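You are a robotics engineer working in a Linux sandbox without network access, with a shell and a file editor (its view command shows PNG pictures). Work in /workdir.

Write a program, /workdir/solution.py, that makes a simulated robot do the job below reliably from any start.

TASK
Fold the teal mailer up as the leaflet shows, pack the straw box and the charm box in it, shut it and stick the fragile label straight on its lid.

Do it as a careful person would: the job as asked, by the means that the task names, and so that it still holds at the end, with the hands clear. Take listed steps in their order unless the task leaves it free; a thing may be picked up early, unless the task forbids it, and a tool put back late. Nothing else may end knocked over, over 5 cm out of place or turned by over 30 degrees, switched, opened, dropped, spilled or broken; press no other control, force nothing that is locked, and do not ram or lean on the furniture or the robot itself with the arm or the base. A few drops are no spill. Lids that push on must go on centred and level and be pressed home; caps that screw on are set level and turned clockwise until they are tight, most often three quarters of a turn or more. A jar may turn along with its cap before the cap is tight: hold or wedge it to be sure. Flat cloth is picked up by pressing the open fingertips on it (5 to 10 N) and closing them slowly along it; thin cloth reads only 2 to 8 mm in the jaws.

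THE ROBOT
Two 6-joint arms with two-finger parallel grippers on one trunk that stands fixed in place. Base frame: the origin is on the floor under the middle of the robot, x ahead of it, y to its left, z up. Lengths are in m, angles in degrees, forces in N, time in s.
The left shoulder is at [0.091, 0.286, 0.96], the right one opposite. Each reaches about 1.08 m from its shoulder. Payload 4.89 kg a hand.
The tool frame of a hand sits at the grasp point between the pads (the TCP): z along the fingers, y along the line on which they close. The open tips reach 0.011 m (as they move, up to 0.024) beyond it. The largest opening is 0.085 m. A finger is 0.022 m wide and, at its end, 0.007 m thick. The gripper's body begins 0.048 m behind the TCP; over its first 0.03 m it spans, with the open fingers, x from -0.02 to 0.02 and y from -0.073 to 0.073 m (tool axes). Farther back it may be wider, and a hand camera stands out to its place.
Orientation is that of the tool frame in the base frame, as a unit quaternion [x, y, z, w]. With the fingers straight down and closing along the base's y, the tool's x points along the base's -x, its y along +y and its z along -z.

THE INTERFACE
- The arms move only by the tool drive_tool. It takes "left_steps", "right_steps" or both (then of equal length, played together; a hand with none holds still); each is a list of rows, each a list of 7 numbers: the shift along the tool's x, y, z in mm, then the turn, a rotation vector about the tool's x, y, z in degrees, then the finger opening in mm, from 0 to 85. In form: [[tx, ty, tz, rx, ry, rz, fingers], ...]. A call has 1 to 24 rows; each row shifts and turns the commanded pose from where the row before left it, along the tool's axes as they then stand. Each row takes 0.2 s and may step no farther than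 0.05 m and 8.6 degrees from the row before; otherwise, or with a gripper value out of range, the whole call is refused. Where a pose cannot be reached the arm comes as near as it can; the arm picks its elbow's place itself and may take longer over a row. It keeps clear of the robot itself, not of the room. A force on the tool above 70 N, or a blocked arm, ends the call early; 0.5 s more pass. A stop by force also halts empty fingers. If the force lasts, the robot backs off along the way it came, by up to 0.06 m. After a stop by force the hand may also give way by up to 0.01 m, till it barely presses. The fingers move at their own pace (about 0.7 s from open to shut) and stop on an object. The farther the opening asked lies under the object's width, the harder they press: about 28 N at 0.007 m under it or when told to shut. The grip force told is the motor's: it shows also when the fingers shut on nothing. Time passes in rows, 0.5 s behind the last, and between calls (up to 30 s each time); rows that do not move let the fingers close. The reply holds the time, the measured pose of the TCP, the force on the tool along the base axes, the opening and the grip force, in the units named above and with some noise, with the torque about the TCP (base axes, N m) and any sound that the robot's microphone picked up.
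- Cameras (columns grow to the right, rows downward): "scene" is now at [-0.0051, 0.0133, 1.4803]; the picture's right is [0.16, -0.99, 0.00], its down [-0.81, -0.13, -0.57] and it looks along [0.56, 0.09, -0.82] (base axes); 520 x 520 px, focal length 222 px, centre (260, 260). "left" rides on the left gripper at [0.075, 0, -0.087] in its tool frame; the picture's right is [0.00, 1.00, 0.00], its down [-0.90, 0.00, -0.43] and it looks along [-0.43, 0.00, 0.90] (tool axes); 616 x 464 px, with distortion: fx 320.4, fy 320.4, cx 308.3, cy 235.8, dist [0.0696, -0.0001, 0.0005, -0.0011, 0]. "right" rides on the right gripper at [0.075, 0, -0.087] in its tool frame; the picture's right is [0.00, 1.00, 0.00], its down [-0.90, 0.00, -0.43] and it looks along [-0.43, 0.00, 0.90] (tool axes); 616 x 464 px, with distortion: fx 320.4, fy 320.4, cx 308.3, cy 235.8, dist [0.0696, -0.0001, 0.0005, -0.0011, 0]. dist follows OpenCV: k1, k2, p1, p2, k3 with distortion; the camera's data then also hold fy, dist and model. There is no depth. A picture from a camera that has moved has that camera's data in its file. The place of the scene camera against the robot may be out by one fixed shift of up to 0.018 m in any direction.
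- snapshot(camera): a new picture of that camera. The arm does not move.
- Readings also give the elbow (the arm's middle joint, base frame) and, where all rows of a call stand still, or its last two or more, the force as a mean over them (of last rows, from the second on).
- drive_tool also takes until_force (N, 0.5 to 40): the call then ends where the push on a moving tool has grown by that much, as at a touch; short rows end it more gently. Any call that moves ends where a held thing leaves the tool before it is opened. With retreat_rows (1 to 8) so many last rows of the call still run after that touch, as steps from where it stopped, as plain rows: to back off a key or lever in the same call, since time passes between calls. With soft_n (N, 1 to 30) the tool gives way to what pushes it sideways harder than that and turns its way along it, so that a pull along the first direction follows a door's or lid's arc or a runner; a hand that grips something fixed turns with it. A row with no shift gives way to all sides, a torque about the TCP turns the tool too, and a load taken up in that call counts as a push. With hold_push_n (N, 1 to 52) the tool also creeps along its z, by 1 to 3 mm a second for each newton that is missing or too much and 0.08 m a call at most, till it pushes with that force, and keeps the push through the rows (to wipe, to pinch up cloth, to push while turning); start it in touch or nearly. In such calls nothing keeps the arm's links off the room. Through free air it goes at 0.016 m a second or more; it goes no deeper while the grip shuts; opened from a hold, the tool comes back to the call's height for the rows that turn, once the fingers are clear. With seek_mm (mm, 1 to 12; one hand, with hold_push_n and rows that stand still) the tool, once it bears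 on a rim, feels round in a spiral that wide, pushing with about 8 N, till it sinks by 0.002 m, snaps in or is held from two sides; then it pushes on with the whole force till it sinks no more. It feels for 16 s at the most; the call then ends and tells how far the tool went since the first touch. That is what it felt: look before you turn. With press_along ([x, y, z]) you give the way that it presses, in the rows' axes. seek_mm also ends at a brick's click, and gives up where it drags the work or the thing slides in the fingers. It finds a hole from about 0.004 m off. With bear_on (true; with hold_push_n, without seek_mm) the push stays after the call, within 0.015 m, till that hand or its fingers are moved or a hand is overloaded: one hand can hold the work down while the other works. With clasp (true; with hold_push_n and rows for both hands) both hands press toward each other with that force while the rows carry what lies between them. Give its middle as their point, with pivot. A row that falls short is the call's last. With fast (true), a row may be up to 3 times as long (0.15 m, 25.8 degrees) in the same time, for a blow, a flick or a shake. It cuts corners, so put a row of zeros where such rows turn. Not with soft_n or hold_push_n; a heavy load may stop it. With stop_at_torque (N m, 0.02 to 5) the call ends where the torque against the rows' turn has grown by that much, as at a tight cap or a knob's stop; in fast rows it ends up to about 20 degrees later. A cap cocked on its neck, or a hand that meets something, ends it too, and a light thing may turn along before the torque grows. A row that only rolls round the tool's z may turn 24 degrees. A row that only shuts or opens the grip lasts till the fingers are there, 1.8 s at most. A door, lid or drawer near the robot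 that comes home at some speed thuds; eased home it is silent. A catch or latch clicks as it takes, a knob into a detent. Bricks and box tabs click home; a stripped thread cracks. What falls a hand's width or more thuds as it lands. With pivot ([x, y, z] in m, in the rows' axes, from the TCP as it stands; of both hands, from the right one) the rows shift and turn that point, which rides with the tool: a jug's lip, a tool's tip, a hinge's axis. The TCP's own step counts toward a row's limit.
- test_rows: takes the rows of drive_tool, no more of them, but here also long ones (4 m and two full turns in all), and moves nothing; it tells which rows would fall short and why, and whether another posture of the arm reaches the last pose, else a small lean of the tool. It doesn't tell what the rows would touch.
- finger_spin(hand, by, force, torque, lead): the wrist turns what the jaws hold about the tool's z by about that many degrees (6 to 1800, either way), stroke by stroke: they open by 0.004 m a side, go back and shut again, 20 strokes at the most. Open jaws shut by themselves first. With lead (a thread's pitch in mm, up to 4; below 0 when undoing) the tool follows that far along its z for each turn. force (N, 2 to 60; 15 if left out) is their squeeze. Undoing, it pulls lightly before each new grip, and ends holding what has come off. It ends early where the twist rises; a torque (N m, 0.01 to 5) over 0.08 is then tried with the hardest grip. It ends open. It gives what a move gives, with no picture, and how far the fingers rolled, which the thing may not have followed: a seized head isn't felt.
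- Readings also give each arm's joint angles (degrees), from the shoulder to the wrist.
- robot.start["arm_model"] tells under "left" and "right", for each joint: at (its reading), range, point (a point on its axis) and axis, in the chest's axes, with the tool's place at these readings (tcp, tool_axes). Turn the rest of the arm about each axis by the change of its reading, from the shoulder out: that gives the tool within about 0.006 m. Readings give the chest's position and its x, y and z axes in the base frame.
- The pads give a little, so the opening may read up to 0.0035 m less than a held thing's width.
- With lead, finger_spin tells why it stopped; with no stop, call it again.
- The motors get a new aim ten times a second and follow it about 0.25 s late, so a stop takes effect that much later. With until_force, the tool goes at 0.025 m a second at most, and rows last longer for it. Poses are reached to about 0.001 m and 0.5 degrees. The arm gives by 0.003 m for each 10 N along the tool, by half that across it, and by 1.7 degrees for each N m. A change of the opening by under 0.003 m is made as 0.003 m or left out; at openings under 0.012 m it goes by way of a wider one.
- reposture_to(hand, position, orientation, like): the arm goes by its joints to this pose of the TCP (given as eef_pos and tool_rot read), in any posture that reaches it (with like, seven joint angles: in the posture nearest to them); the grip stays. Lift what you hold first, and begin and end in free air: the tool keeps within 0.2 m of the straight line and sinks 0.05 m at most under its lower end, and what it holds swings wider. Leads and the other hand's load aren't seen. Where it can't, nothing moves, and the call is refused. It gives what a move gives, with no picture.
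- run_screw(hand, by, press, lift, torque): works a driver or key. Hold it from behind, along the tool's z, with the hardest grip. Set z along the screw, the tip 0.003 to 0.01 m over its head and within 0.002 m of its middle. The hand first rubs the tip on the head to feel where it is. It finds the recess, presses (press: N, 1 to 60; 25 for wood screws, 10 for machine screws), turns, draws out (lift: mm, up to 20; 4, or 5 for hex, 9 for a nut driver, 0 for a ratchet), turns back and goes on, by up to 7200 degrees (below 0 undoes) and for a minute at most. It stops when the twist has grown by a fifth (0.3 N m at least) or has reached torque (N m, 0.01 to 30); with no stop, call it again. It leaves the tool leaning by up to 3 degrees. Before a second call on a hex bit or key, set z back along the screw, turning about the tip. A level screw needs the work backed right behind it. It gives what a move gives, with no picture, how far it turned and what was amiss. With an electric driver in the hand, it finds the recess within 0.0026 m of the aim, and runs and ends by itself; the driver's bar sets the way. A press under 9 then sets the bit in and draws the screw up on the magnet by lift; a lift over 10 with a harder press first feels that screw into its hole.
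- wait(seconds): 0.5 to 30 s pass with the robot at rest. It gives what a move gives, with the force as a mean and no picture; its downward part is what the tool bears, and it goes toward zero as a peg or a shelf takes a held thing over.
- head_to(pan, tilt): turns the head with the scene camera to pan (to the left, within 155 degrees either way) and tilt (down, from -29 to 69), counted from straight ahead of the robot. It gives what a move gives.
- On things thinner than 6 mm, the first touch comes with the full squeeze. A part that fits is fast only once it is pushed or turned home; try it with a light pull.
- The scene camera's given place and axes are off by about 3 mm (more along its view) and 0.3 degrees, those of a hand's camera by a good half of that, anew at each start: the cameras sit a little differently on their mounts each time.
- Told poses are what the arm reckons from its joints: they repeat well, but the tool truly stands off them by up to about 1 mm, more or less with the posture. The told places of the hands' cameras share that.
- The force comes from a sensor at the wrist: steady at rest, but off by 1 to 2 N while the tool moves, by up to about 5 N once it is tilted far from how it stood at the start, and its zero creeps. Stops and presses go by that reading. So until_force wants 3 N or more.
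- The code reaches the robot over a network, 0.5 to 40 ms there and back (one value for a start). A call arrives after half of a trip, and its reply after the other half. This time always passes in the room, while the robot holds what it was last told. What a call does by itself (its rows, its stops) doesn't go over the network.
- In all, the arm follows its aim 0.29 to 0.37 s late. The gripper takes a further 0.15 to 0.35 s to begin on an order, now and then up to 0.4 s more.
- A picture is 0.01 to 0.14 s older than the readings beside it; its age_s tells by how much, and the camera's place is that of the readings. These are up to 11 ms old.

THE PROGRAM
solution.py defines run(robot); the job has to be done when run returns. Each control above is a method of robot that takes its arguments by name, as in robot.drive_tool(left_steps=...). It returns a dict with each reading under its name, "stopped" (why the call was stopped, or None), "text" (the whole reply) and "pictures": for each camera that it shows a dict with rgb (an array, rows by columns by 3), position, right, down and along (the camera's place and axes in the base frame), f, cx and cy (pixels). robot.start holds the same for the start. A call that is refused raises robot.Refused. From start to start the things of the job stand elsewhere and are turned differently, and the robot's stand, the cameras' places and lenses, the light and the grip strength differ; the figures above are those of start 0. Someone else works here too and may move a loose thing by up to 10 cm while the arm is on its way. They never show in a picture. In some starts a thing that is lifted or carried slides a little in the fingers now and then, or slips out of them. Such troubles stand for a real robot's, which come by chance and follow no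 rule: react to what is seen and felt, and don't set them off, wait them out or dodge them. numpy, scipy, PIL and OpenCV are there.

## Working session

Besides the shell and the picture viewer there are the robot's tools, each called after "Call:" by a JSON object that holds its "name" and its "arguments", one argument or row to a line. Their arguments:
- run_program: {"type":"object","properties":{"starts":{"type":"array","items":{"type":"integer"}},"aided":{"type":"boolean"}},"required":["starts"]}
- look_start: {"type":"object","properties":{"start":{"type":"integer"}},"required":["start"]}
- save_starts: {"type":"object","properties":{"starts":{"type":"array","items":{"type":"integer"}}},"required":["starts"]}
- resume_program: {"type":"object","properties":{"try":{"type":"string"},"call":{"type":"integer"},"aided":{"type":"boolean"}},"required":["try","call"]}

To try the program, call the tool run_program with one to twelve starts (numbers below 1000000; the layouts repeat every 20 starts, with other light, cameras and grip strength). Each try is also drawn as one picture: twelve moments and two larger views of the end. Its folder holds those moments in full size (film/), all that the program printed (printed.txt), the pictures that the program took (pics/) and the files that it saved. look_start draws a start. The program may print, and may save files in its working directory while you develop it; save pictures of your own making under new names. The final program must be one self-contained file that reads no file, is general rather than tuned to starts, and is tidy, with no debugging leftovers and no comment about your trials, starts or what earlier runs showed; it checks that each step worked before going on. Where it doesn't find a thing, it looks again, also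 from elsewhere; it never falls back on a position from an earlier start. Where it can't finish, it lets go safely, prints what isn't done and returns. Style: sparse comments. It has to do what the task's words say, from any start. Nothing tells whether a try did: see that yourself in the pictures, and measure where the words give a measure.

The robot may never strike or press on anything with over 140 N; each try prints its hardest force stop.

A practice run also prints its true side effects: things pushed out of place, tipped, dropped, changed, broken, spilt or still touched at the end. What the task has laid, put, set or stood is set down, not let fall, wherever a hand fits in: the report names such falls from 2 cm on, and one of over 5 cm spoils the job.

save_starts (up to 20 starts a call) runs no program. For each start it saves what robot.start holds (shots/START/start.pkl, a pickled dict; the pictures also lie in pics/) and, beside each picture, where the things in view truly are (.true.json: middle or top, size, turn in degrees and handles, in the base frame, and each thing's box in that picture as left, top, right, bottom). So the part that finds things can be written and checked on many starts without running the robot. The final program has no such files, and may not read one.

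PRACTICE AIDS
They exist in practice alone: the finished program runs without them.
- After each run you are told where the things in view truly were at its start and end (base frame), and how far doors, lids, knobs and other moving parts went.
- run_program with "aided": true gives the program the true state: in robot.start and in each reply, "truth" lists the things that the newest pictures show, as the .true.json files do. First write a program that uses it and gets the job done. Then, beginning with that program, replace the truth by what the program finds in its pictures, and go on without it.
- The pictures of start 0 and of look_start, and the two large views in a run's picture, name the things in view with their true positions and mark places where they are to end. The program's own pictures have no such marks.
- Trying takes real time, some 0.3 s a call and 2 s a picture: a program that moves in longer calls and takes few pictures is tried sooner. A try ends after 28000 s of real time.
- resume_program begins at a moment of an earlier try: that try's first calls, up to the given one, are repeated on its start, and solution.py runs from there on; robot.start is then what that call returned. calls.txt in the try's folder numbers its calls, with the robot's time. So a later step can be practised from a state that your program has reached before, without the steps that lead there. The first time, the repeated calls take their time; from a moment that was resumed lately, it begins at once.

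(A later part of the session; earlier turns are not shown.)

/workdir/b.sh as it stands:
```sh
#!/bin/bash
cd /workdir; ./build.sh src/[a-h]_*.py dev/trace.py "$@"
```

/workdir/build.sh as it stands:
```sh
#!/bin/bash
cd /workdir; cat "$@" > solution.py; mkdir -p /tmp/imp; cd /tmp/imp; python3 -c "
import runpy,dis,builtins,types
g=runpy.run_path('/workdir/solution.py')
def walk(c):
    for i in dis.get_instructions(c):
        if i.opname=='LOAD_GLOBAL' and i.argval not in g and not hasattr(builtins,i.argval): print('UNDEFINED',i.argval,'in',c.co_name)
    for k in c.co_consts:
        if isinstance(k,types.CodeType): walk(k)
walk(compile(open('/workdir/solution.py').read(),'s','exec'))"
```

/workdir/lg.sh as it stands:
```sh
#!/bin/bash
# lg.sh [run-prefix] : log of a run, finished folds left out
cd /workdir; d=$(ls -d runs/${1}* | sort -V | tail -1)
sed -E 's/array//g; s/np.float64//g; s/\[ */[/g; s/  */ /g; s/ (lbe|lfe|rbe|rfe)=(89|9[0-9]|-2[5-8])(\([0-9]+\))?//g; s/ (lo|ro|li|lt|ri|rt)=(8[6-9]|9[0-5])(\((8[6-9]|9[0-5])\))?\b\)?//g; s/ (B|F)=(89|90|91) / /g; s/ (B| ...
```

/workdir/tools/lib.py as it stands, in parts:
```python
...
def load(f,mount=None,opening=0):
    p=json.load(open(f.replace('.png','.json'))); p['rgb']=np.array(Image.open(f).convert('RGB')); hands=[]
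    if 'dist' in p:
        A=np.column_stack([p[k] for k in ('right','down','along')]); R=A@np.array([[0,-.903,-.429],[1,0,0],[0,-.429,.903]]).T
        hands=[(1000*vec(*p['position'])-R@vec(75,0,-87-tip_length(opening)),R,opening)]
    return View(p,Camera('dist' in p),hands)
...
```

```bash
cd /workdir && ./lg.sh 071_start38 | tail -32 | cut -c1-200; tail -5 runs/071_start38/calls.txt; python3 -c "
import json; print(list(json.load(open('runs/071_start38/saves.json'))))"
```

```text
#162 roll_side:1084 | l[-92 -6 46][0 1 1] w40 r[46 -65 35][0 2 5] w3 | [0 1 1] B=82 li=48 lt=67
#163 roll_side:1084 | l[-85 -5 33][0 0 1] w54 r[46 -65 35][0 0 6] w3 | [0 1 1] B=82 li=50 lt=70
#164 roll_side:1084 | l[-97 -5 25][-3 0 0] w27 r[46 -65 35][3 1 5] w3 | [0 0 1] B=83 lt=70
#165 roll_side:1085 | l[-98 -6 24][-3 1 0] w28 r[46 -65 35][2 0 6] w3 | [0 1 2] B=83 lt=70
#166 roll_side:1086 | l[-105 -6 26][-3 0 2] w15 r[45 -65 35][0 0 6] w3 | [-1 1 1] B=84 li=110 lt=65
#167 roll_side:1087 | l[-106 -5 26][-4 0 1] w9 r[46 -65 35][1 1 6] w3 | [0 1 1] B=84 li=119 lt=60
#168 roll_side:1090 | l[-105 -5 26][2 -1 -2] w13 r[45 -65 35][-1 1 5] w3 | [-1 1 1] B=84 li=114 lt=61
#169 seat_side:1096 | l[-105 30 24][0 1 -1] w13 r[45 -65 35][-1 0 7] w3 | [-1 1 1] B=83 li=113 lt=62
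#170 seat_side:1098 | l[-104 29 14][-3 -2 31] w14 r[45 -65 35][-1 2 4] w3 | [-1 1 1] B=84 li=106 lt=70
#171 seat_side:1099 | l[-106 29 13][-7 -2 29] w10 r[45 -66 35][-1 1 5] w3 | [-1 0 1] B=84 li=110 lt=70
#172 seat_side:1100 | l[-106 29 14][0 1 2] w10 r[45 -65 35][2 0 6] w3 | [-1 1 1] B=84 li=110 lt=69
#173 seat_side:1098 | l[-104 29 13][-4 -4 36] w14 r[45 -66 35][0 2 3] w3 | [-1 1 1] B=84 li=105 lt=71
#174 seat_side:1099 | l[-106 29 13][-4 -3 35] w11 r[45 -65 35][-1 2 4] w3 | [-1 0 1] B=84 li=110 lt=69
#175 seat_side:1100 | l[-105 28 14][1 0 2] w11 r[45 -65 35][0 0 5] w3 | [-1 0 1] B=84 li=110 lt=69
#176 seat_side:1098 | l[-104 29 13][-2 -3 42] w14 r[45 -65 35][0 2 3] w3 | [-1 0 1] B=84 li=105 lt=71
#177 seat_side:1099 | l[-105 29 13][-6 -4 43] w12 r[45 -65 35][-1 3 2] w3 | [-1 0 1] B=84 li=109 lt=70
#178 seat_side:1100 | l[-106 29 14][0 1 2] w10 r[46 -65 35][0 1 5] w3 | [0 1 1] B=84 li=109 lt=70
#179 seat_side:1098 | l[-104 28 13][-2 -7 46] w14 r[46 -65 34][0 2 5] w3 | [-1 0 1] B=84 li=104 lt=71
#180 seat_side:1099 | l[-105 28 12][-4 -5 45] w12 r[45 -66 34][0 2 2] w3 | [-1 0 1] B=84 li=108 lt=70
#181 seat_side:1100 | l[-105 28 14][0 1 1] w11 r[46 -65 34][1 1 5] w3 | [0 1 1] B=84 li=110 lt=69
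#182 seat_side:1098 | l[-103 28 13][-5 -7 47] w14 r[45 -65 34][1 3 2] w3 | [-1 0 1] B=84 li=105 lt=71
#183 seat_side:1099 | l[-105 28 13][-4 -5 47] w11 r[45 -66 34][0 1 5] w3 | [-1 0 1] B=84 li=109 lt=70
#184 seat_side:1100 | l[-105 28 13][0 1 2] w10 r[46 -65 34][2 1 5] w3 | [0 1 1] B=84 li=109 lt=70
#185 seat_side:1103 | l[-204 -56 199][0 0 -1] w0 r[46 -65 35][-1 1 6] w3 | [-2 1 3] 1 t1 B=83 li=65
#185 TROUBLE Failed('the left side is not locked (its tabs did not click)') ['fold_sides']
#186 withdraw:690 | l[-221 -60 246][0 0 -1] w0 r[46 -65 35][-1 1 6] w3 | [-2 1 3] 1 t1 B=83 li=65
#187 withdraw:691 | l[-221 -60 246][1 0 -1] w0 r[46 -65 35][-1 2 6] w3 | [-2 1 3] 1 t1 B=83 li=65
#188 withdraw:685 | l[-221 -60 246][1 0 -1] w0 r[46 -65 151][-1 1 -1] w36 | [-1 0 1] B=82 F=82 li=65
#189 withdraw:691 | l[-221 -60 246][0 0 -1] w0 r[46 -66 200][0 1 -1] w36 | [-1 0 1] B=82 F=82 li=65 lt=40
#190 withdraw:693 | l[-205 -54 201][0 0 -1] w0 r[46 -66 200][-1 1 -1] w36 | [-1 0 1] F=82 li=65 lo=51 lt=40
#191 withdraw:693 | l[-205 -54 201][0 0 -1] w0 r[205 -55 200][0 1 0] w0 | [-1 0 1] li=65 lo=51 lt=40
mounts [([-6.5, 4.2, -3.4, -0. , -0.1, 0. ]), ([0.4, -0.5, -0.6, -0. , 0.1, -0.1]), ([-0.7, 0.4, -0.3, 0. , 0.1, 0.1])]
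187 383.5 s drive_tool
188 385.3 s drive_tool
189 386.3 s drive_tool
190 388.2 s drive_tool
191 390.4 s drive_tool
['9', '19', '49', '59', '73', '87', '103', '114', '121', '126', '137', '144', '154']
```

```bash
cd /workdir && ./b.sh
```

```text
(no output)
```

Call:
{"name": "run_program", "arguments": {
  "starts": [60,61,62,63,64,65,66,67,68,69,70,71],
  "aided": true
}}

```text
start 60: the program ran to its end; ended at 676 s after 329 calls; force stops 0; side effects: none; picture: runs/083_start60/film.png
truly, at the start (base frame, m): teal mailer middle [0.733, 0.076, 0.741], turned -67.0 degrees; straw box middle [0.725, 0.464, 0.749], turned -110.0 degrees; teal mailer inside top [0.737, 0.077, 0.743], turned -67.0 degrees; charm box middle [0.823, 0.427, 0.75], turned -103.0 degrees; fragile label middle [0.782, -0.246, 0.815], turned -106.0 degrees; teal mailer left inner wall middle [0.651, 0.271, 0.741], turned to 0.0 degrees (shut 90.0, open 0.0); teal mailer left wall top middle [0.665, 0.239, 0.741], turned to 0.0 degrees (shut 90.0, open 0.0); teal mailer right front ear middle [0.695, -0.087, 0.741], turned to -0.0 degrees (shut 90.0, open 0.0); teal mailer left back ear middle [0.771, 0.238, 0.741], turned to 0.0 degrees (shut 90.0, open 0.0); teal mailer left outer wall middle [0.679, 0.206, 0.741], turned to 0.0 degrees (shut 90.0, open 0.0); teal mailer front wall middle [0.642, 0.037, 0.741], turned to 0.0 degrees (shut 90.0, open 0.0); teal mailer right outer wall middle [0.787, -0.055, 0.741], turned to 0.0 degrees (shut 90.0, open 0.0); teal mailer left lid wing middle [0.869, 0.264, 0.741], turned to 0.0 degrees (shut 90.0, open 0.0); teal mailer right wall top middle [0.801, -0.088, 0.741], turned to 0.0 degrees (shut 90.0, open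 0.0); teal mailer left front ear middle [0.591, 0.162, 0.741], turned to -0.0 degrees (shut 90.0, open 0.0); teal mailer right inner wall middle [0.815, -0.12, 0.741], turned to 0.0 degrees (shut 90.0, open 0.0)
truly, at the end (base frame, m): fragile label middle [0.673, 0.105, 0.806], turned -90.0 degrees; teal mailer right wall top middle [0.675, 0.017, 0.806], turned to 93.1 degrees (shut 90.0, open 0.0); teal mailer left wall top middle [0.673, 0.227, 0.806], turned to 92.0 degrees (shut 90.0, open 0.0); teal mailer right outer wall middle [0.675, 0.014, 0.774], turned to 89.6 degrees (shut 90.0, open 0.0); teal mailer left outer wall middle [0.673, 0.231, 0.774], turned to 89.6 degrees (shut 90.0, open 0.0); teal mailer right lid wing middle [0.675, 0.029, 0.78], turned to 99.8 degrees (shut 90.0, open 0.0); teal mailer left lid wing middle [0.673, 0.216, 0.78], turned to 98.9 degrees (shut 90.0, open 0.0); teal mailer right inner wall middle [0.675, 0.021, 0.774], turned to 86.2 degrees (shut 90.0, open 0.0); teal mailer left inner wall middle [0.673, 0.224, 0.774], turned to 87.4 degrees (shut 90.0, open 0.0); teal mailer lid middle [0.675, 0.122, 0.804], turned to 91.5 degrees (shut 90.0, open 0.0); teal mailer front wall middle [0.607, 0.121, 0.774], turned to 89.5 degrees (shut 90.0, open 0.0); teal mailer tuck flap middle [0.61, 0.122, 0.773], turned to 88.1 degrees (shut 90.0, open 0.0); teal mailer back wall middle [0.74, 0.123, 0.774], turned to 90.5 degrees (shut 90.0, open 0.0); label feeder middle [0.819, -0.257, 0.777], turned -106.0 degrees
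truly, parts that move: teal mailer left inner wall turns from 90 (shut) to 0 (open) degrees: 0 at the start, 0 to 111.5 on the way, 87.4 at the end; teal mailer left wall top turns from 90 (shut) to 0 (open) degrees: 0 at the start, 0 to 98 on the way, 92 at the end; teal mailer right front ear turns from 90 (shut) to 0 (open) degrees: -0 at the start, -9.3 to 163.4 on the way, 89.6 at the end; teal mailer left back ear turns from 90 (shut) to 0 (open) degrees: 0 at the start, -57.2 to 167.4 on the way, 89.6 at the end; teal mailer left outer wall turns from 90 (shut) to 0 (open) degrees: 0 at the start, -0.2 to 90.6 on the way, 89.6 at the end; teal mailer front wall turns from 90 (shut) to 0 (open) degrees: 0 at the start, 0 to 139.4 on the way, 89.5 at the end; teal mailer right outer wall turns from 90 (shut) to 0 (open) degrees: 0 at the start, -0.1 to 90.6 on the way, 89.6 at the end; teal mailer left lid wing turns from 90 (shut) to 0 (open) degrees: 0 at the start, 0 to 167.7 on the way, 98.9 at the end

start 61: the program ran to its end; ended at 149 s after 104 calls; force stops 2, the hardest at 70 N; side effects: none; picture: runs/083_start61/film.png
truly, at the start (base frame, m): teal mailer middle [0.563, 0.028, 0.741], turned -76.0 degrees; straw box middle [0.581, 0.426, 0.749], turned -95.0 degrees; teal mailer inside top [0.566, 0.029, 0.743], turned -76.0 degrees; charm box middle [0.663, 0.394, 0.75], turned -95.0 degrees; fragile label middle [0.637, -0.301, 0.815], turned -88.0 degrees; teal mailer right outer wall middle [0.597, -0.108, 0.741], turned to 0.0 degrees (shut 90.0, open 0.0); teal mailer right wall top middle [0.606, -0.143, 0.741], turned to 0.0 degrees (shut 90.0, open 0.0); teal mailer right inner wall middle [0.615,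 -0.177, 0.741], turned to 0.0 degrees (shut 90.0, open 0.0); teal mailer right front ear middle [0.501, -0.126, 0.741], turned to -0.0 degrees (shut 90.0, open 0.0); teal mailer right back ear middle [0.69, -0.078, 0.741], turned to 0.0 degrees (shut 90.0, open 0.0); teal mailer front wall middle [0.467, 0.004, 0.741], turned to 0.0 degrees (shut 90.0, open 0.0); teal mailer back wall middle [0.659, 0.053, 0.741], turned to -0.0 degrees (shut 90.0, open 0.0); label feeder middle [0.674, -0.3, 0.777], turned -88.0 degrees; teal mailer right lid wing middle [0.784, -0.041, 0.741], turned to 0.0 degrees (shut 90.0, open 0.0); teal mailer left inner wall middle [0.51, 0.234, 0.741], turned to 0.0 degrees (shut 90.0, open 0.0); teal mailer lid middle [0.753, 0.077, 0.741], turned to 0.0 degrees (shut 90.0, open 0.0)
truly, at the end (base frame, m): teal mailer middle [0.707, 0.066, 0.742], turned -82.0 degrees; straw box middle [0.581, 0.426, 0.749], turned -95.0 degrees; teal mailer inside top [0.711, 0.066, 0.743], turned -82.0 degrees; charm box middle [0.663, 0.394, 0.75], turned -95.0 degrees; fragile label middle [0.637, -0.301, 0.815], turned -88.0 degrees; teal mailer right inner wall middle [0.736, -0.144, 0.742], turned to 0.0 degrees (shut 90.0, open 0.0); teal mailer left inner wall middle [0.678, 0.276, 0.742], turned to 0.0 degrees (shut 90.0, open 0.0); teal mailer right wall top middle [0.731, -0.109, 0.742], turned to 0.0 degrees (shut 90.0, open 0.0); teal mailer left wall top middle [0.682, 0.241, 0.742], turned to 0.0 degrees (shut 90.0, open 0.0); label feeder middle [0.674, -0.3, 0.777], turned -88.0 degrees; teal mailer right front ear middle [0.628, -0.081, 0.742], turned to 0.2 degrees (shut 90.0, open 0.0); teal mailer left front ear middle [0.591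, 0.186, 0.742], turned to 0.2 degrees (shut 90.0, open 0.0); teal mailer right outer wall middle [0.726, -0.074, 0.742], turned to 0.0 degrees (shut 90.0, open 0.0); teal mailer left outer wall middle [0.687, 0.205, 0.742], turned to 0.0 degrees (shut 90.0, open 0.0); teal mailer right back ear middle [0.822, -0.055, 0.742], turned to 0.1 degrees (shut 90.0, open 0.0); teal mailer left back ear middle [0.785, 0.213, 0.742], turned to 0.2 degrees (shut 90.0, open 0.0)
truly, parts that move: teal mailer right outer wall turns from 90 (shut) to 0 (open) degrees: 0 at the start, 0 to 0 on the way, 0 at the end; teal mailer right wall top turns from 90 (shut) to 0 (open) degrees: 0 at the start, 0 to 0.1 on the way, 0 at the end; teal mailer right inner wall turns from 90 (shut) to 0 (open) degrees: 0 at the start, 0 to 0 on the way, 0 at the end; teal mailer right front ear turns from 90 (shut) to 0 (open) degrees: -0 at the start, -0 to 0.2 on the way, 0.2 at the end; teal mailer right back ear turns from 90 (shut) to 0 (open) degrees: 0 at the start, 0 to 0.1 on the way, 0.1 at the end; teal mailer front wall turns from 90 (shut) to 0 (open) degrees: 0 at the start, 0 to 0.1 on the way, -0 at the end; teal mailer back wall turns from 90 (shut) to 0 (open) degrees: -0 at the start, -0 to -0 on the way, 0 at the end; teal mailer right lid wing turns from 90 (shut) to 0 (open) degrees: 0 at the start, 0 to 0.1 on the way, 0.1 at the end
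Stopped: the back is not folded (stopped in row 3 (right hand): the force on the tool passed its limit at 70 N (the readings are from after the stop); the commanded pose is now the measured one). Not done: front and back wall, ears, side walls, packing, wings and tuck flap, shutting, label.

start 62: the program ran to its end; ended at 670 s after 326 calls; force stops 0; side effects: none; picture: runs/083_start62/film.png
truly, at the start (base frame, m): teal mailer middle [0.711, 0.032, 0.741], turned -53.0 degrees; straw box middle [0.717, 0.426, 0.749], turned -75.0 degrees; teal mailer inside top [0.714, 0.035, 0.743], turned -53.0 degrees; charm box middle [0.816, 0.376, 0.75], turned -94.0 degrees; fragile label middle [0.786, -0.31, 0.815], turned -91.0 degrees; teal mailer right front ear middle [0.714, -0.134, 0.741], turned to -0.0 degrees (shut 90.0, open 0.0); teal mailer front wall middle [0.632, -0.027, 0.741], turned to 0.0 degrees (shut 90.0, open 0.0); teal mailer right outer wall middle [0.796, -0.081, 0.741], turned to 0.0 degrees (shut 90.0, open 0.0); teal mailer right wall top middle [0.817, -0.109, 0.741], turned to 0.0 degrees (shut 90.0, open 0.0); teal mailer right inner wall middle [0.838, -0.138, 0.741], turned to 0.0 degrees (shut 90.0, open 0.0); teal mailer left front ear middle [0.552, 0.082, 0.741], turned to -0.0 degrees (shut 90.0, open 0.0); teal mailer left inner wall middle [0.584, 0.202, 0.741], turned to 0.0 degrees (shut 90.0, open 0.0); label feeder middle [0.824, -0.311, 0.777], turned -91.0 degrees; teal mailer left wall top middle [0.605, 0.174, 0.741], turned to 0.0 degrees (shut 90.0, open 0.0); teal mailer right back ear middle [0.87, -0.017, 0.741], turned to 0.0 degrees (shut 90.0, open 0.0); teal mailer left back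 ear middle [0.709, 0.199, 0.741], turned to 0.0 degrees (shut 90.0, open 0.0)
truly, at the end (base frame, m): fragile label middle [0.662, 0.046, 0.806], turned -88.0 degrees; teal mailer right wall top middle [0.668, -0.04, 0.806], turned to 93.4 degrees (shut 90.0, open 0.0); teal mailer left wall top middle [0.658, 0.17, 0.806], turned to 92.3 degrees (shut 90.0, open 0.0); teal mailer right outer wall middle [0.668, -0.044, 0.774], turned to 89.6 degrees (shut 90.0, open 0.0); teal mailer left outer wall middle [0.658, 0.173, 0.774], turned to 89.6 degrees (shut 90.0, open 0.0); teal mailer right lid wing middle [0.667, -0.028, 0.78], turned to 99.9 degrees (shut 90.0, open 0.0); teal mailer right inner wall middle [0.667, -0.036, 0.774], turned to 86.0 degrees (shut 90.0, open 0.0); teal mailer left lid wing middle [0.659, 0.158, 0.78], turned to 99.2 degrees (shut 90.0, open 0.0); teal mailer left inner wall middle [0.658, 0.166, 0.774], turned to 87.0 degrees (shut 90.0, open 0.0); teal mailer lid middle [0.664, 0.065, 0.804], turned to 91.5 degrees (shut 90.0, open 0.0); teal mailer front wall middle [0.596, 0.062, 0.774], turned to 89.5 degrees (shut 90.0, open 0.0); teal mailer tuck flap middle [0.599, 0.062, 0.773], turned to 88.1 degrees (shut 90.0, open 0.0); teal mailer back wall middle [0.729, 0.068, 0.774], turned to 90.6 degrees (shut 90.0, open 0.0); label feeder middle [0.824, -0.311, 0.777], turned -91.0 degrees
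truly, parts that move: teal mailer right front ear turns from 90 (shut) to 0 (open) degrees: -0 at the start, -9.8 to 165.7 on the way, 89.6 at the end; teal mailer front wall turns from 90 (shut) to 0 (open) degrees: 0 at the start, 0 to 139.7 on the way, 89.5 at the end; teal mailer right outer wall turns from 90 (shut) to 0 (open) degrees: 0 at the start, -0.1 to 90.6 on the way, 89.6 at the end; teal mailer right wall top turns from 90 (shut) to 0 (open) degrees: 0 at the start, -0.3 to 99 on the way, 93.4 at the end; teal mailer right inner wall turns from 90 (shut) to 0 (open) degrees: 0 at the start, 0 to 110 on the way, 86 at the end; teal mailer left front ear turns from 90 (shut) to 0 (open) degrees: -0 at the start, -9.8 to 162.9 on the way, 89.6 at the end; teal mailer left inner wall turns from 90 (shut) to 0 (open) degrees: 0 at the start, -0.1 to 111.1 on the way, 87 at the end; teal mailer left wall top turns from 90 (shut) to 0 (open) degrees: 0 at the start, 0 to 98.7 on the way, 92.3 at the end

start 63: the program ran to its end; ended at 661 s after 329 calls; force stops 0; side effects: none; picture: runs/083_start63/film.png
truly, at the start (base frame, m): teal mailer middle [0.591, 0.001, 0.741], turned -119.0 degrees; straw box middle [0.566, 0.287, 0.749], turned -103.0 degrees; teal mailer inside top [0.594, -0.001, 0.743], turned -119.0 degrees; charm box middle [0.653, 0.298, 0.75], turned -100.0 degrees; fragile label middle [0.638, -0.398, 0.815], turned -97.0 degrees; teal mailer right inner wall middle [0.489, -0.185, 0.741], turned to 0.0 degrees (shut 90.0, open 0.0); teal mailer right back ear middle [0.612, -0.164, 0.741], turned to 0.0 degrees (shut 90.0, open 0.0); teal mailer right wall top middle [0.506, -0.154, 0.741],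 turned to 0.0 degrees (shut 90.0, open 0.0); teal t-shirt middle [0.803, 0.489, 0.772], its own corners (two of the hem, then the upper outer ends) [[0.724, 0.485, 0.741], [0.796, 0.493, 0.741], [0.852, 0.391, 0.741], [0.748, 0.566, 0.741]], the middle of its top edge [0.887, 0.466, 0.745], 20% lying open; teal mailer right outer wall middle [0.523, -0.123, 0.741], turned to 0.0 degrees (shut 90.0, open 0.0); label feeder middle [0.676, -0.403, 0.777], turned -97.0 degrees; teal mailer right lid wing middle [0.706, -0.2, 0.741], turned to 0.0 degrees (shut 90.0, open 0.0); teal mailer left inner wall middle [0.693, 0.187, 0.741], turned to 0.0 degrees (shut 90.0, open 0.0); teal mailer right front ear middle [0.44, -0.07, 0.741], turned to -0.0 degrees (shut 90.0, open 0.0); teal mailer left front ear middle [0.57, 0.166, 0.741], turned to -0.0 degrees (shut 90.0, open 0.0); teal mailer left wall top middle [0.676, 0.156, 0.741], turned to 0.0 degrees (shut 90.0, open 0.0)
truly, at the end (base frame, m): fragile label middle [0.516, -0.087, 0.806], turned -96.0 degrees; teal mailer left wall top middle [0.528, 0.034, 0.807], turned to 89.2 degrees (shut 90.0, open 0.0); teal mailer right wall top middle [0.507, -0.175, 0.806], turned to 93.1 degrees (shut 90.0, open 0.0); teal mailer left outer wall middle [0.528, 0.038, 0.774], turned to 89.6 degrees (shut 90.0, open 0.0); teal mailer right outer wall middle [0.507, -0.178, 0.774], turned to 89.6 degrees (shut 90.0, open 0.0); teal mailer left lid wing middle [0.527, 0.022, 0.78], turned to 99.5 degrees (shut 90.0, open 0.0); teal mailer left inner wall middle [0.527, 0.03, 0.775], turned to 90.2 degrees (shut 90.0, open 0.0); teal mailer right lid wing middle [0.509, -0.163, 0.78], turned to 100.1 degrees (shut 90.0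, open 0.0); teal mailer right inner wall middle [0.508, -0.171, 0.774], turned to 86.3 degrees (shut 90.0, open 0.0); teal mailer lid middle [0.518, -0.071, 0.804], turned to 91.5 degrees (shut 90.0, open 0.0); teal mailer front wall middle [0.451, -0.064, 0.774], turned to 89.5 degrees (shut 90.0, open 0.0); teal mailer tuck flap middle [0.454, -0.064, 0.773], turned to 88.1 degrees (shut 90.0, open 0.0); teal mailer back wall middle [0.583, -0.077, 0.774], turned to 90.6 degrees (shut 90.0, open 0.0); label feeder middle [0.676, -0.403, 0.777], turned -97.0 degrees
truly, parts that move: teal mailer right inner wall turns from 90 (shut) to 0 (open) degrees: 0 at the start, 0 to 111 on the way, 86.3 at the end; teal mailer right back ear turns from 90 (shut) to 0 (open) degrees: 0 at the start, -62.5 to 168.7 on the way, 89.6 at the end; teal mailer right wall top turns from 90 (shut) to 0 (open) degrees: 0 at the start, -0.3 to 98.9 on the way, 93.1 at the end; teal mailer right outer wall turns from 90 (shut) to 0 (open) degrees: 0 at the start, -0.1 to 90.6 on the way, 89.6 at the end; teal mailer right lid wing turns from 90 (shut) to 0 (open) degrees: 0 at the start, 0 to 170 on the way, 100.1 at the end; teal mailer left inner wall turns from 90 (shut) to 0 (open) degrees: 0 at the start, -0.1 to 112.6 on the way, 90.2 at the end; teal mailer right front ear turns from 90 (shut) to 0 (open) degrees: -0 at the start, -8.8 to 165 on the way, 89.6 at the end; teal mailer left front ear turns from 90 (shut) to 0 (open) degrees: -0 at the start, -8.8 to 163.5 on the way, 89.6 at the end

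start 64: the program ran to its end; ended at 493 s after 268 calls; force stops 0; side effects: none; picture: runs/083_start64/film.png
truly, at the start (base frame, m): teal mailer middle [0.634, 0.023, 0.741], turned -63.0 degrees; straw box middle [0.635, 0.314, 0.749], turned -94.0 degrees; teal mailer inside top [0.637, 0.025, 0.743], turned -63.0 degrees; charm box middle [0.715, 0.318, 0.75], turned -95.0 degrees; fragile label middle [0.678, -0.409, 0.815], turned -104.0 degrees; teal mailer right front ear middle [0.609, -0.142, 0.741], turned to -0.0 degrees (shut 90.0, open 0.0); teal mailer front wall middle [0.546, -0.022, 0.741], turned to 0.0 degrees (shut 90.0, open 0.0); teal mailer right outer wall middle [0.699, -0.102, 0.741], turned to 0.0 degrees (shut 90.0, open 0.0); teal mailer right wall top middle [0.715, -0.134, 0.741], turned to 0.0 degrees (shut 90.0, open 0.0); teal mailer right inner wall middle [0.731, -0.165, 0.741], turned to 0.0 degrees (shut 90.0, open 0.0); teal mailer left front ear middle [0.485, 0.098, 0.741], turned to -0.0 degrees (shut 90.0, open 0.0); teal mailer right back ear middle [0.783, -0.052, 0.741], turned to 0.0 degrees (shut 90.0, open 0.0); teal mailer left back ear middle [0.658, 0.188, 0.741], turned to 0.0 degrees (shut 90.0, open 0.0); label feeder middle [0.715, -0.418, 0.777], turned -104.0 degrees; teal mailer left inner wall middle [0.536, 0.211, 0.741], turned to 0.0 degrees (shut 90.0, open 0.0); teal mailer left lid wing middle [0.753, 0.222, 0.741], turned to 0.0 degrees (shut 90.0, open 0.0)
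truly, at the end (base frame, m): teal mailer middle [0.577, -0.043, 0.741], turned -87.0 degrees; straw box middle [0.614, -0.041, 0.752], turned -87.0 degrees; teal mailer inside top [0.581, -0.043, 0.743], turned -87.0 degrees; charm box middle [0.542, 0.172, 0.75], turned -87.0 degrees; fragile label middle [0.678, -0.409, 0.815], turned -104.0 degrees; teal mailer right lid wing middle [0.651, -0.161, 0.873], turned to 0.7 degrees (shut 90.0, open 0.0); teal mailer left lid wing middle [0.639, 0.081, 0.873], turned to 0.6 degrees (shut 90.0, open 0.0); teal mailer right wall top middle [0.582, -0.149, 0.806], turned to 93.6 degrees (shut 90.0, open 0.0); teal mailer left wall top middle [0.572, 0.062, 0.806], turned to 93.0 degrees (shut 90.0, open 0.0); teal mailer right outer wall middle [0.582, -0.152, 0.774], turned to 89.6 degrees (shut 90.0, open 0.0); teal mailer left outer wall middle [0.572, 0.065, 0.774], turned to 89.6 degrees (shut 90.0, open 0.0); teal mailer right inner wall middle [0.582, -0.145, 0.774], turned to 85.8 degrees (shut 90.0, open 0.0); teal mailer left inner wall middle [0.572, 0.058, 0.774], turned to 86.3 degrees (shut 90.0, open 0.0); teal mailer tuck flap middle [0.646, -0.04, 0.965], turned to 0.6 degrees (shut 90.0, open 0.0); teal mailer lid middle [0.645, -0.04, 0.871], turned to 0.1 degrees (shut 90.0, open 0.0); teal mailer front wall middle [0.511, -0.047, 0.774], turned to 90.4 degrees (shut 90.0, open 0.0)
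truly, parts that move: teal mailer right front ear turns from 90 (shut) to 0 (open) degrees: -0 at the start, -7.6 to 165 on the way, 89.6 at the end; teal mailer front wall turns from 90 (shut) to 0 (open) degrees: 0 at the start, 0 to 138.6 on the way, 90.4 at the end; teal mailer right outer wall turns from 90 (shut) to 0 (open) degrees: 0 at the start, -0.1 to 90.5 on the way, 89.6 at the end; teal mailer right wall top turns from 90 (shut) to 0 (open) degrees: 0 at the start, -0.3 to 98.6 on the way, 93.6 at the end; teal mailer right inner wall turns from 90 (shut) to 0 (open) degrees: 0 at the start, 0 to 110.6 on the way, 85.8 at the end; teal mailer left front ear turns from 90 (shut) to 0 (open) degrees: -0 at the start, -7.6 to 160.8 on the way, 89.6 at the end; teal mailer right back ear turns from 90 (shut) to 0 (open) degrees: 0 at the start, -62.4 to 165.1 on the way, 89.6 at the end; teal mailer left back ear turns from 90 (shut) to 0 (open) degrees: 0 at the start, -62.4 to 165.8 on the way, 89.6 at the end
Stopped: the charm box was not found. Not done: packing, wings and tuck flap, shutting, label.

start 65: the program ran to its end; ended at 659 s after 329 calls; force stops 0; side effects: none; picture: runs/083_start65/film.png
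truly, at the start (base frame, m): teal mailer middle [0.706, 0.031, 0.741], turned -64.0 degrees; straw box middle [0.68, 0.402, 0.749], turned -81.0 degrees; teal mailer inside top [0.71, 0.033, 0.743], turned -64.0 degrees; charm box middle [0.793, 0.376, 0.75], turned -118.0 degrees; fragile label middle [0.747, -0.333, 0.815], turned -86.0 degrees; teal mailer right front ear middle [0.677, -0.133, 0.741], turned to -0.0 degrees (shut 90.0, open 0.0); teal mailer front wall middle [0.617, -0.012, 0.741], turned to 0.0 degrees (shut 90.0, open 0.0); teal mailer right outer wall middle [0.768, -0.096, 0.741], turned to 0.0 degrees (shut 90.0, open 0.0); teal mailer right wall top middle [0.783, -0.128, 0.741], turned to 0.0 degrees (shut 90.0, open 0.0); teal mailer right inner wall middle [0.799, -0.16, 0.741], turned to 0.0 degrees (shut 90.0, open 0.0); teal mailer left inner wall middle [0.613, 0.222, 0.741], turned to 0.0 degrees (shut 90.0, open 0.0); label feeder middle [0.785, -0.33, 0.777], turned -86.0 degrees; teal mailer left wall top middle [0.629, 0.19, 0.741], turned to 0.0 degrees (shut 90.0, open 0.0); teal mailer left back ear middle [0.735, 0.195, 0.741], turned to 0.0 degrees (shut 90.0, open 0.0); teal mailer left outer wall middle [0.644, 0.158, 0.741], turned to 0.0 degrees (shut 90.0, open 0.0); teal mailer left lid wing middle [0.831, 0.227, 0.741], turned to 0.0 degrees (shut 90.0, open 0.0)
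truly, at the end (base frame, m): fragile label middle [0.625, 0.026, 0.806], turned -87.0 degrees; teal mailer right wall top middle [0.628, -0.061, 0.806], turned to 93.2 degrees (shut 90.0, open 0.0); teal mailer left wall top middle [0.616, 0.149, 0.806], turned to 91.8 degrees (shut 90.0, open 0.0); teal mailer right outer wall middle [0.628, -0.064, 0.774], turned to 89.6 degrees (shut 90.0, open 0.0); teal mailer left outer wall middle [0.616, 0.153, 0.774], turned to 89.6 degrees (shut 90.0, open 0.0); teal mailer right lid wing middle [0.628, -0.049, 0.78], turned to 98.7 degrees (shut 90.0, open 0.0); teal mailer right inner wall middle [0.628, -0.057, 0.774], turned to 86.2 degrees (shut 90.0, open 0.0); teal mailer left lid wing middle [0.617, 0.138, 0.78], turned to 98.6 degrees (shut 90.0, open 0.0); teal mailer left inner wall middle [0.616, 0.145, 0.774], turned to 87.6 degrees (shut 90.0, open 0.0); teal mailer lid middle [0.623, 0.044, 0.804], turned to 91.5 degrees (shut 90.0, open 0.0); teal mailer front wall middle [0.556, 0.04, 0.774], turned to 89.7 degrees (shut 90.0, open 0.0); teal mailer tuck flap middle [0.559, 0.041, 0.773], turned to 88.1 degrees (shut 90.0, open 0.0); teal mailer back wall middle [0.688, 0.048, 0.774], turned to 90.6 degrees (shut 90.0, open 0.0); label feeder middle [0.785, -0.33, 0.777], turned -86.0 degrees
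truly, parts that move: teal mailer right front ear turns from 90 (shut) to 0 (open) degrees: -0 at the start, -8.1 to 164.8 on the way, 89.6 at the end; teal mailer front wall turns from 90 (shut) to 0 (open) degrees: 0 at the start, 0 to 138.8 on the way, 89.7 at the end; teal mailer right outer wall turns from 90 (shut) to 0 (open) degrees: 0 at the start, -0.1 to 90.5 on the way, 89.6 at the end; teal mailer right wall top turns from 90 (shut) to 0 (open) degrees: 0 at the start, -0.3 to 98.1 on the way, 93.2 at the end; teal mailer right inner wall turns from 90 (shut) to 0 (open) degrees: 0 at the start, 0 to 109.1 on the way, 86.2 at the end; teal mailer left inner wall turns from 90 (shut) to 0 (open) degrees: 0 at the start, -0.1 to 110.9 on the way, 87.6 at the end; teal mailer left wall top turns from 90 (shut) to 0 (open) degrees: 0 at the start, 0 to 97.9 on the way, 91.8 at the end; teal mailer left back ear turns from 90 (shut) to 0 (open) degrees: 0 at the start, -60.4 to 166.7 on the way, 89.6 at the end

start 66: the program ran to its end; ended at 661 s after 328 calls; force stops 0; side effects: none; picture: runs/083_start66/film.png
truly, at the start (base frame, m): teal mailer middle [0.547, -0.01, 0.741], turned -60.0 degrees; straw box middle [0.523, 0.354, 0.749], turned -92.0 degrees; teal mailer inside top [0.55, -0.008, 0.743], turned -60.0 degrees; charm box middle [0.628, 0.352, 0.75], turned -81.0 degrees; fragile label middle [0.578, -0.358, 0.815], turned -76.0 degrees; label feeder middle [0.615, -0.349, 0.777], turned -76.0 degrees; teal mailer right inner wall middle [0.652, -0.194, 0.741], turned to 0.0 degrees (shut 90.0, open 0.0); teal mailer right wall top middle [0.635, -0.163, 0.741], turned to 0.0 degrees (shut 90.0, open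 0.0); teal mailer right front ear middle [0.529, -0.176, 0.741], turned to -0.0 degrees (shut 90.0, open 0.0); teal mailer right outer wall middle [0.617, -0.132, 0.741], turned to 0.0 degrees (shut 90.0, open 0.0); teal t-shirt middle [0.753, 0.539, 0.772], its own corners (two of the hem, then the upper outer ends) [[0.674, 0.535, 0.741], [0.746, 0.543, 0.741], [0.802, 0.441, 0.741], [0.698, 0.616, 0.741]], the middle of its top edge [0.837, 0.516, 0.745], 20% lying open; teal mailer right back ear middle [0.699, -0.078, 0.741], turned to 0.0 degrees (shut 90.0, open 0.0); teal mailer front wall middle [0.461, -0.059, 0.741], turned to 0.0 degrees (shut 90.0, open 0.0); teal mailer back wall middle [0.633, 0.04, 0.741], turned to -0.0 degrees (shut 90.0, open 0.0); teal mailer right lid wing middle [0.779, -0.016, 0.741], turned to 0.0 degrees (shut 90.0, open 0.0); teal mailer left lid wing middle [0.658, 0.194, 0.741], turned to 0.0 degrees (shut 90.0, open 0.0)
truly, at the end (base frame, m): fragile label middle [0.476, -0.002, 0.806], turned -89.0 degrees; teal mailer left wall top middle [0.471, 0.122, 0.806], turned to 92.3 degrees (shut 90.0, open 0.0); teal mailer right wall top middle [0.478, -0.088, 0.806], turned to 93.3 degrees (shut 90.0, open 0.0); teal mailer left outer wall middle [0.471, 0.125, 0.774], turned to 89.6 degrees (shut 90.0, open 0.0); teal mailer right outer wall middle [0.478, -0.092, 0.774], turned to 89.6 degrees (shut 90.0, open 0.0); teal mailer left lid wing middle [0.472, 0.11, 0.78], turned to 99.4 degrees (shut 90.0, open 0.0); teal mailer left inner wall middle [0.471, 0.118, 0.774], turned to 87.1 degrees (shut 90.0, open 0.0); teal mailer right lid wing middle [0.478, -0.077, 0.78], turned to 98.1 degrees (shut 90.0, open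 0.0); teal mailer right inner wall middle [0.478, -0.084, 0.774], turned to 86.1 degrees (shut 90.0, open 0.0); teal mailer lid middle [0.476, 0.017, 0.804], turned to 91.5 degrees (shut 90.0, open 0.0); teal mailer front wall middle [0.408, 0.015, 0.774], turned to 89.4 degrees (shut 90.0, open 0.0); teal mailer tuck flap middle [0.411, 0.015, 0.773], turned to 88.1 degrees (shut 90.0, open 0.0); label feeder middle [0.615, -0.349, 0.777], turned -76.0 degrees; teal mailer back wall middle [0.541, 0.019, 0.774], turned to 90.6 degrees (shut 90.0, open 0.0)
truly, parts that move: teal mailer right inner wall turns from 90 (shut) to 0 (open) degrees: 0 at the start, 0 to 111 on the way, 86.1 at the end; teal mailer right wall top turns from 90 (shut) to 0 (open) degrees: 0 at the start, -0.3 to 98.8 on the way, 93.3 at the end; teal mailer right front ear turns from 90 (shut) to 0 (open) degrees: -0 at the start, -10.9 to 163.3 on the way, 89.6 at the end; teal mailer right outer wall turns from 90 (shut) to 0 (open) degrees: 0 at the start, -0.1 to 90.5 on the way, 89.6 at the end; teal mailer right back ear turns from 90 (shut) to 0 (open) degrees: 0 at the start, -55.2 to 165.7 on the way, 89.6 at the end; teal mailer front wall turns from 90 (shut) to 0 (open) degrees: 0 at the start, 0 to 140.2 on the way, 89.4 at the end; teal mailer back wall turns from 90 (shut) to 0 (open) degrees: -0 at the start, -0 to 155.4 on the way, 90.6 at the end; teal mailer right lid wing turns from 90 (shut) to 0 (open) degrees: 0 at the start, 0 to 167.2 on the way, 98.1 at the end

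start 67: the program ran to its end; ended at 675 s after 327 calls; force stops 0; side effects: none; picture: runs/083_start67/film.png
truly, at the start (base frame, m): teal mailer middle [0.768, -0.139, 0.741], turned -23.0 degrees; straw box middle [0.66, 0.31, 0.749], turned -90.0 degrees; teal mailer inside top [0.77, -0.135, 0.743], turned -23.0 degrees; charm box middle [0.77, 0.29, 0.75], turned -90.0 degrees; fragile label middle [0.722, -0.41, 0.815], turned -90.0 degrees; teal mailer left front ear middle [0.606, -0.177, 0.741], turned to -0.0 degrees (shut 90.0, open 0.0); label feeder middle [0.76, -0.41, 0.777], turned -90.0 degrees; teal mailer front wall middle [0.73, -0.23, 0.741], turned to 0.0 degrees (shut 90.0, open 0.0); teal mailer left lid wing middle [0.733, 0.09, 0.741], turned to 0.0 degrees (shut 90.0, open 0.0); teal mailer left outer wall middle [0.638, -0.084, 0.741], turned to 0.0 degrees (shut 90.0, open 0.0); teal mailer left wall top middle [0.605, -0.07, 0.741], turned to 0.0 degrees (shut 90.0, open 0.0); teal mailer left back ear middle [0.682, 0.004, 0.741], turned to 0.0 degrees (shut 90.0, open 0.0); teal mailer left inner wall middle [0.573, -0.056, 0.741], turned to 0.0 degrees (shut 90.0, open 0.0); teal mailer right front ear middle [0.854, -0.282, 0.741], turned to -0.0 degrees (shut 90.0, open 0.0); teal mailer tuck flap middle [0.881, 0.128, 0.741], turned to -0.0 degrees (shut 90.0, open 0.0); teal mailer lid middle [0.844, 0.042, 0.741], turned to 0.0 degrees (shut 90.0, open 0.0)
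truly, at the end (base frame, m): fragile label middle [0.624, -0.058, 0.806], turned -88.0 degrees; teal mailer right wall top middle [0.63, -0.145, 0.806], turned to 93.3 degrees (shut 90.0, open 0.0); teal mailer left wall top middle [0.618, 0.065, 0.807], turned to 88.8 degrees (shut 90.0, open 0.0); teal mailer right outer wall middle [0.63, -0.148, 0.774], turned to 89.6 degrees (shut 90.0, open 0.0); teal mailer left outer wall middle [0.618, 0.069, 0.774], turned to 89.6 degrees (shut 90.0, open 0.0); teal mailer right lid wing middle [0.629, -0.133, 0.78], turned to 98.9 degrees (shut 90.0, open 0.0); teal mailer right inner wall middle [0.629, -0.141, 0.774], turned to 86.1 degrees (shut 90.0, open 0.0); teal mailer left lid wing middle [0.619, 0.053, 0.78], turned to 98.5 degrees (shut 90.0, open 0.0); teal mailer left inner wall middle [0.618, 0.061, 0.775], turned to 90.5 degrees (shut 90.0, open 0.0); teal mailer lid middle [0.625, -0.04, 0.804], turned to 91.5 degrees (shut 90.0, open 0.0); teal mailer front wall middle [0.557, -0.044, 0.774], turned to 89.4 degrees (shut 90.0, open 0.0); teal mailer tuck flap middle [0.56, -0.043, 0.773], turned to 88.1 degrees (shut 90.0, open 0.0); label feeder middle [0.76, -0.41, 0.777], turned -90.0 degrees; teal mailer back wall middle [0.69, -0.036, 0.774], turned to 90.6 degrees (shut 90.0, open 0.0)
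truly, parts that move: teal mailer left front ear turns from 90 (shut) to 0 (open) degrees: -0 at the start, -10.6 to 165 on the way, 89.6 at the end; teal mailer front wall turns from 90 (shut) to 0 (open) degrees: 0 at the start, 0 to 140 on the way, 89.4 at the end; teal mailer left lid wing turns from 90 (shut) to 0 (open) degrees: 0 at the start, 0 to 167.2 on the way, 98.5 at the end; teal mailer left outer wall turns from 90 (shut) to 0 (open) degrees: 0 at the start, -0.1 to 90.6 on the way, 89.6 at the end; teal mailer left wall top turns from 90 (shut) to 0 (open) degrees: 0 at the start, 0 to 91.3 on the way, 88.8 at the end; teal mailer left back ear turns from 90 (shut) to 0 (open) degrees: 0 at the start, -55.2 to 167.1 on the way, 89.6 at the end; teal mailer left inner wall turns from 90 (shut) to 0 (open) degrees: 0 at the start, 0 to 115.8 on the way, 90.5 at the end; teal mailer right front ear turns from 90 (shut) to 0 (open) degrees: -0 at the start, -10.6 to 164.8 on the way, 89.6 at the end

start 68: the program ran to its end; ended at 665 s after 319 calls; force stops 0; side effects: none; picture: runs/083_start68/film.png
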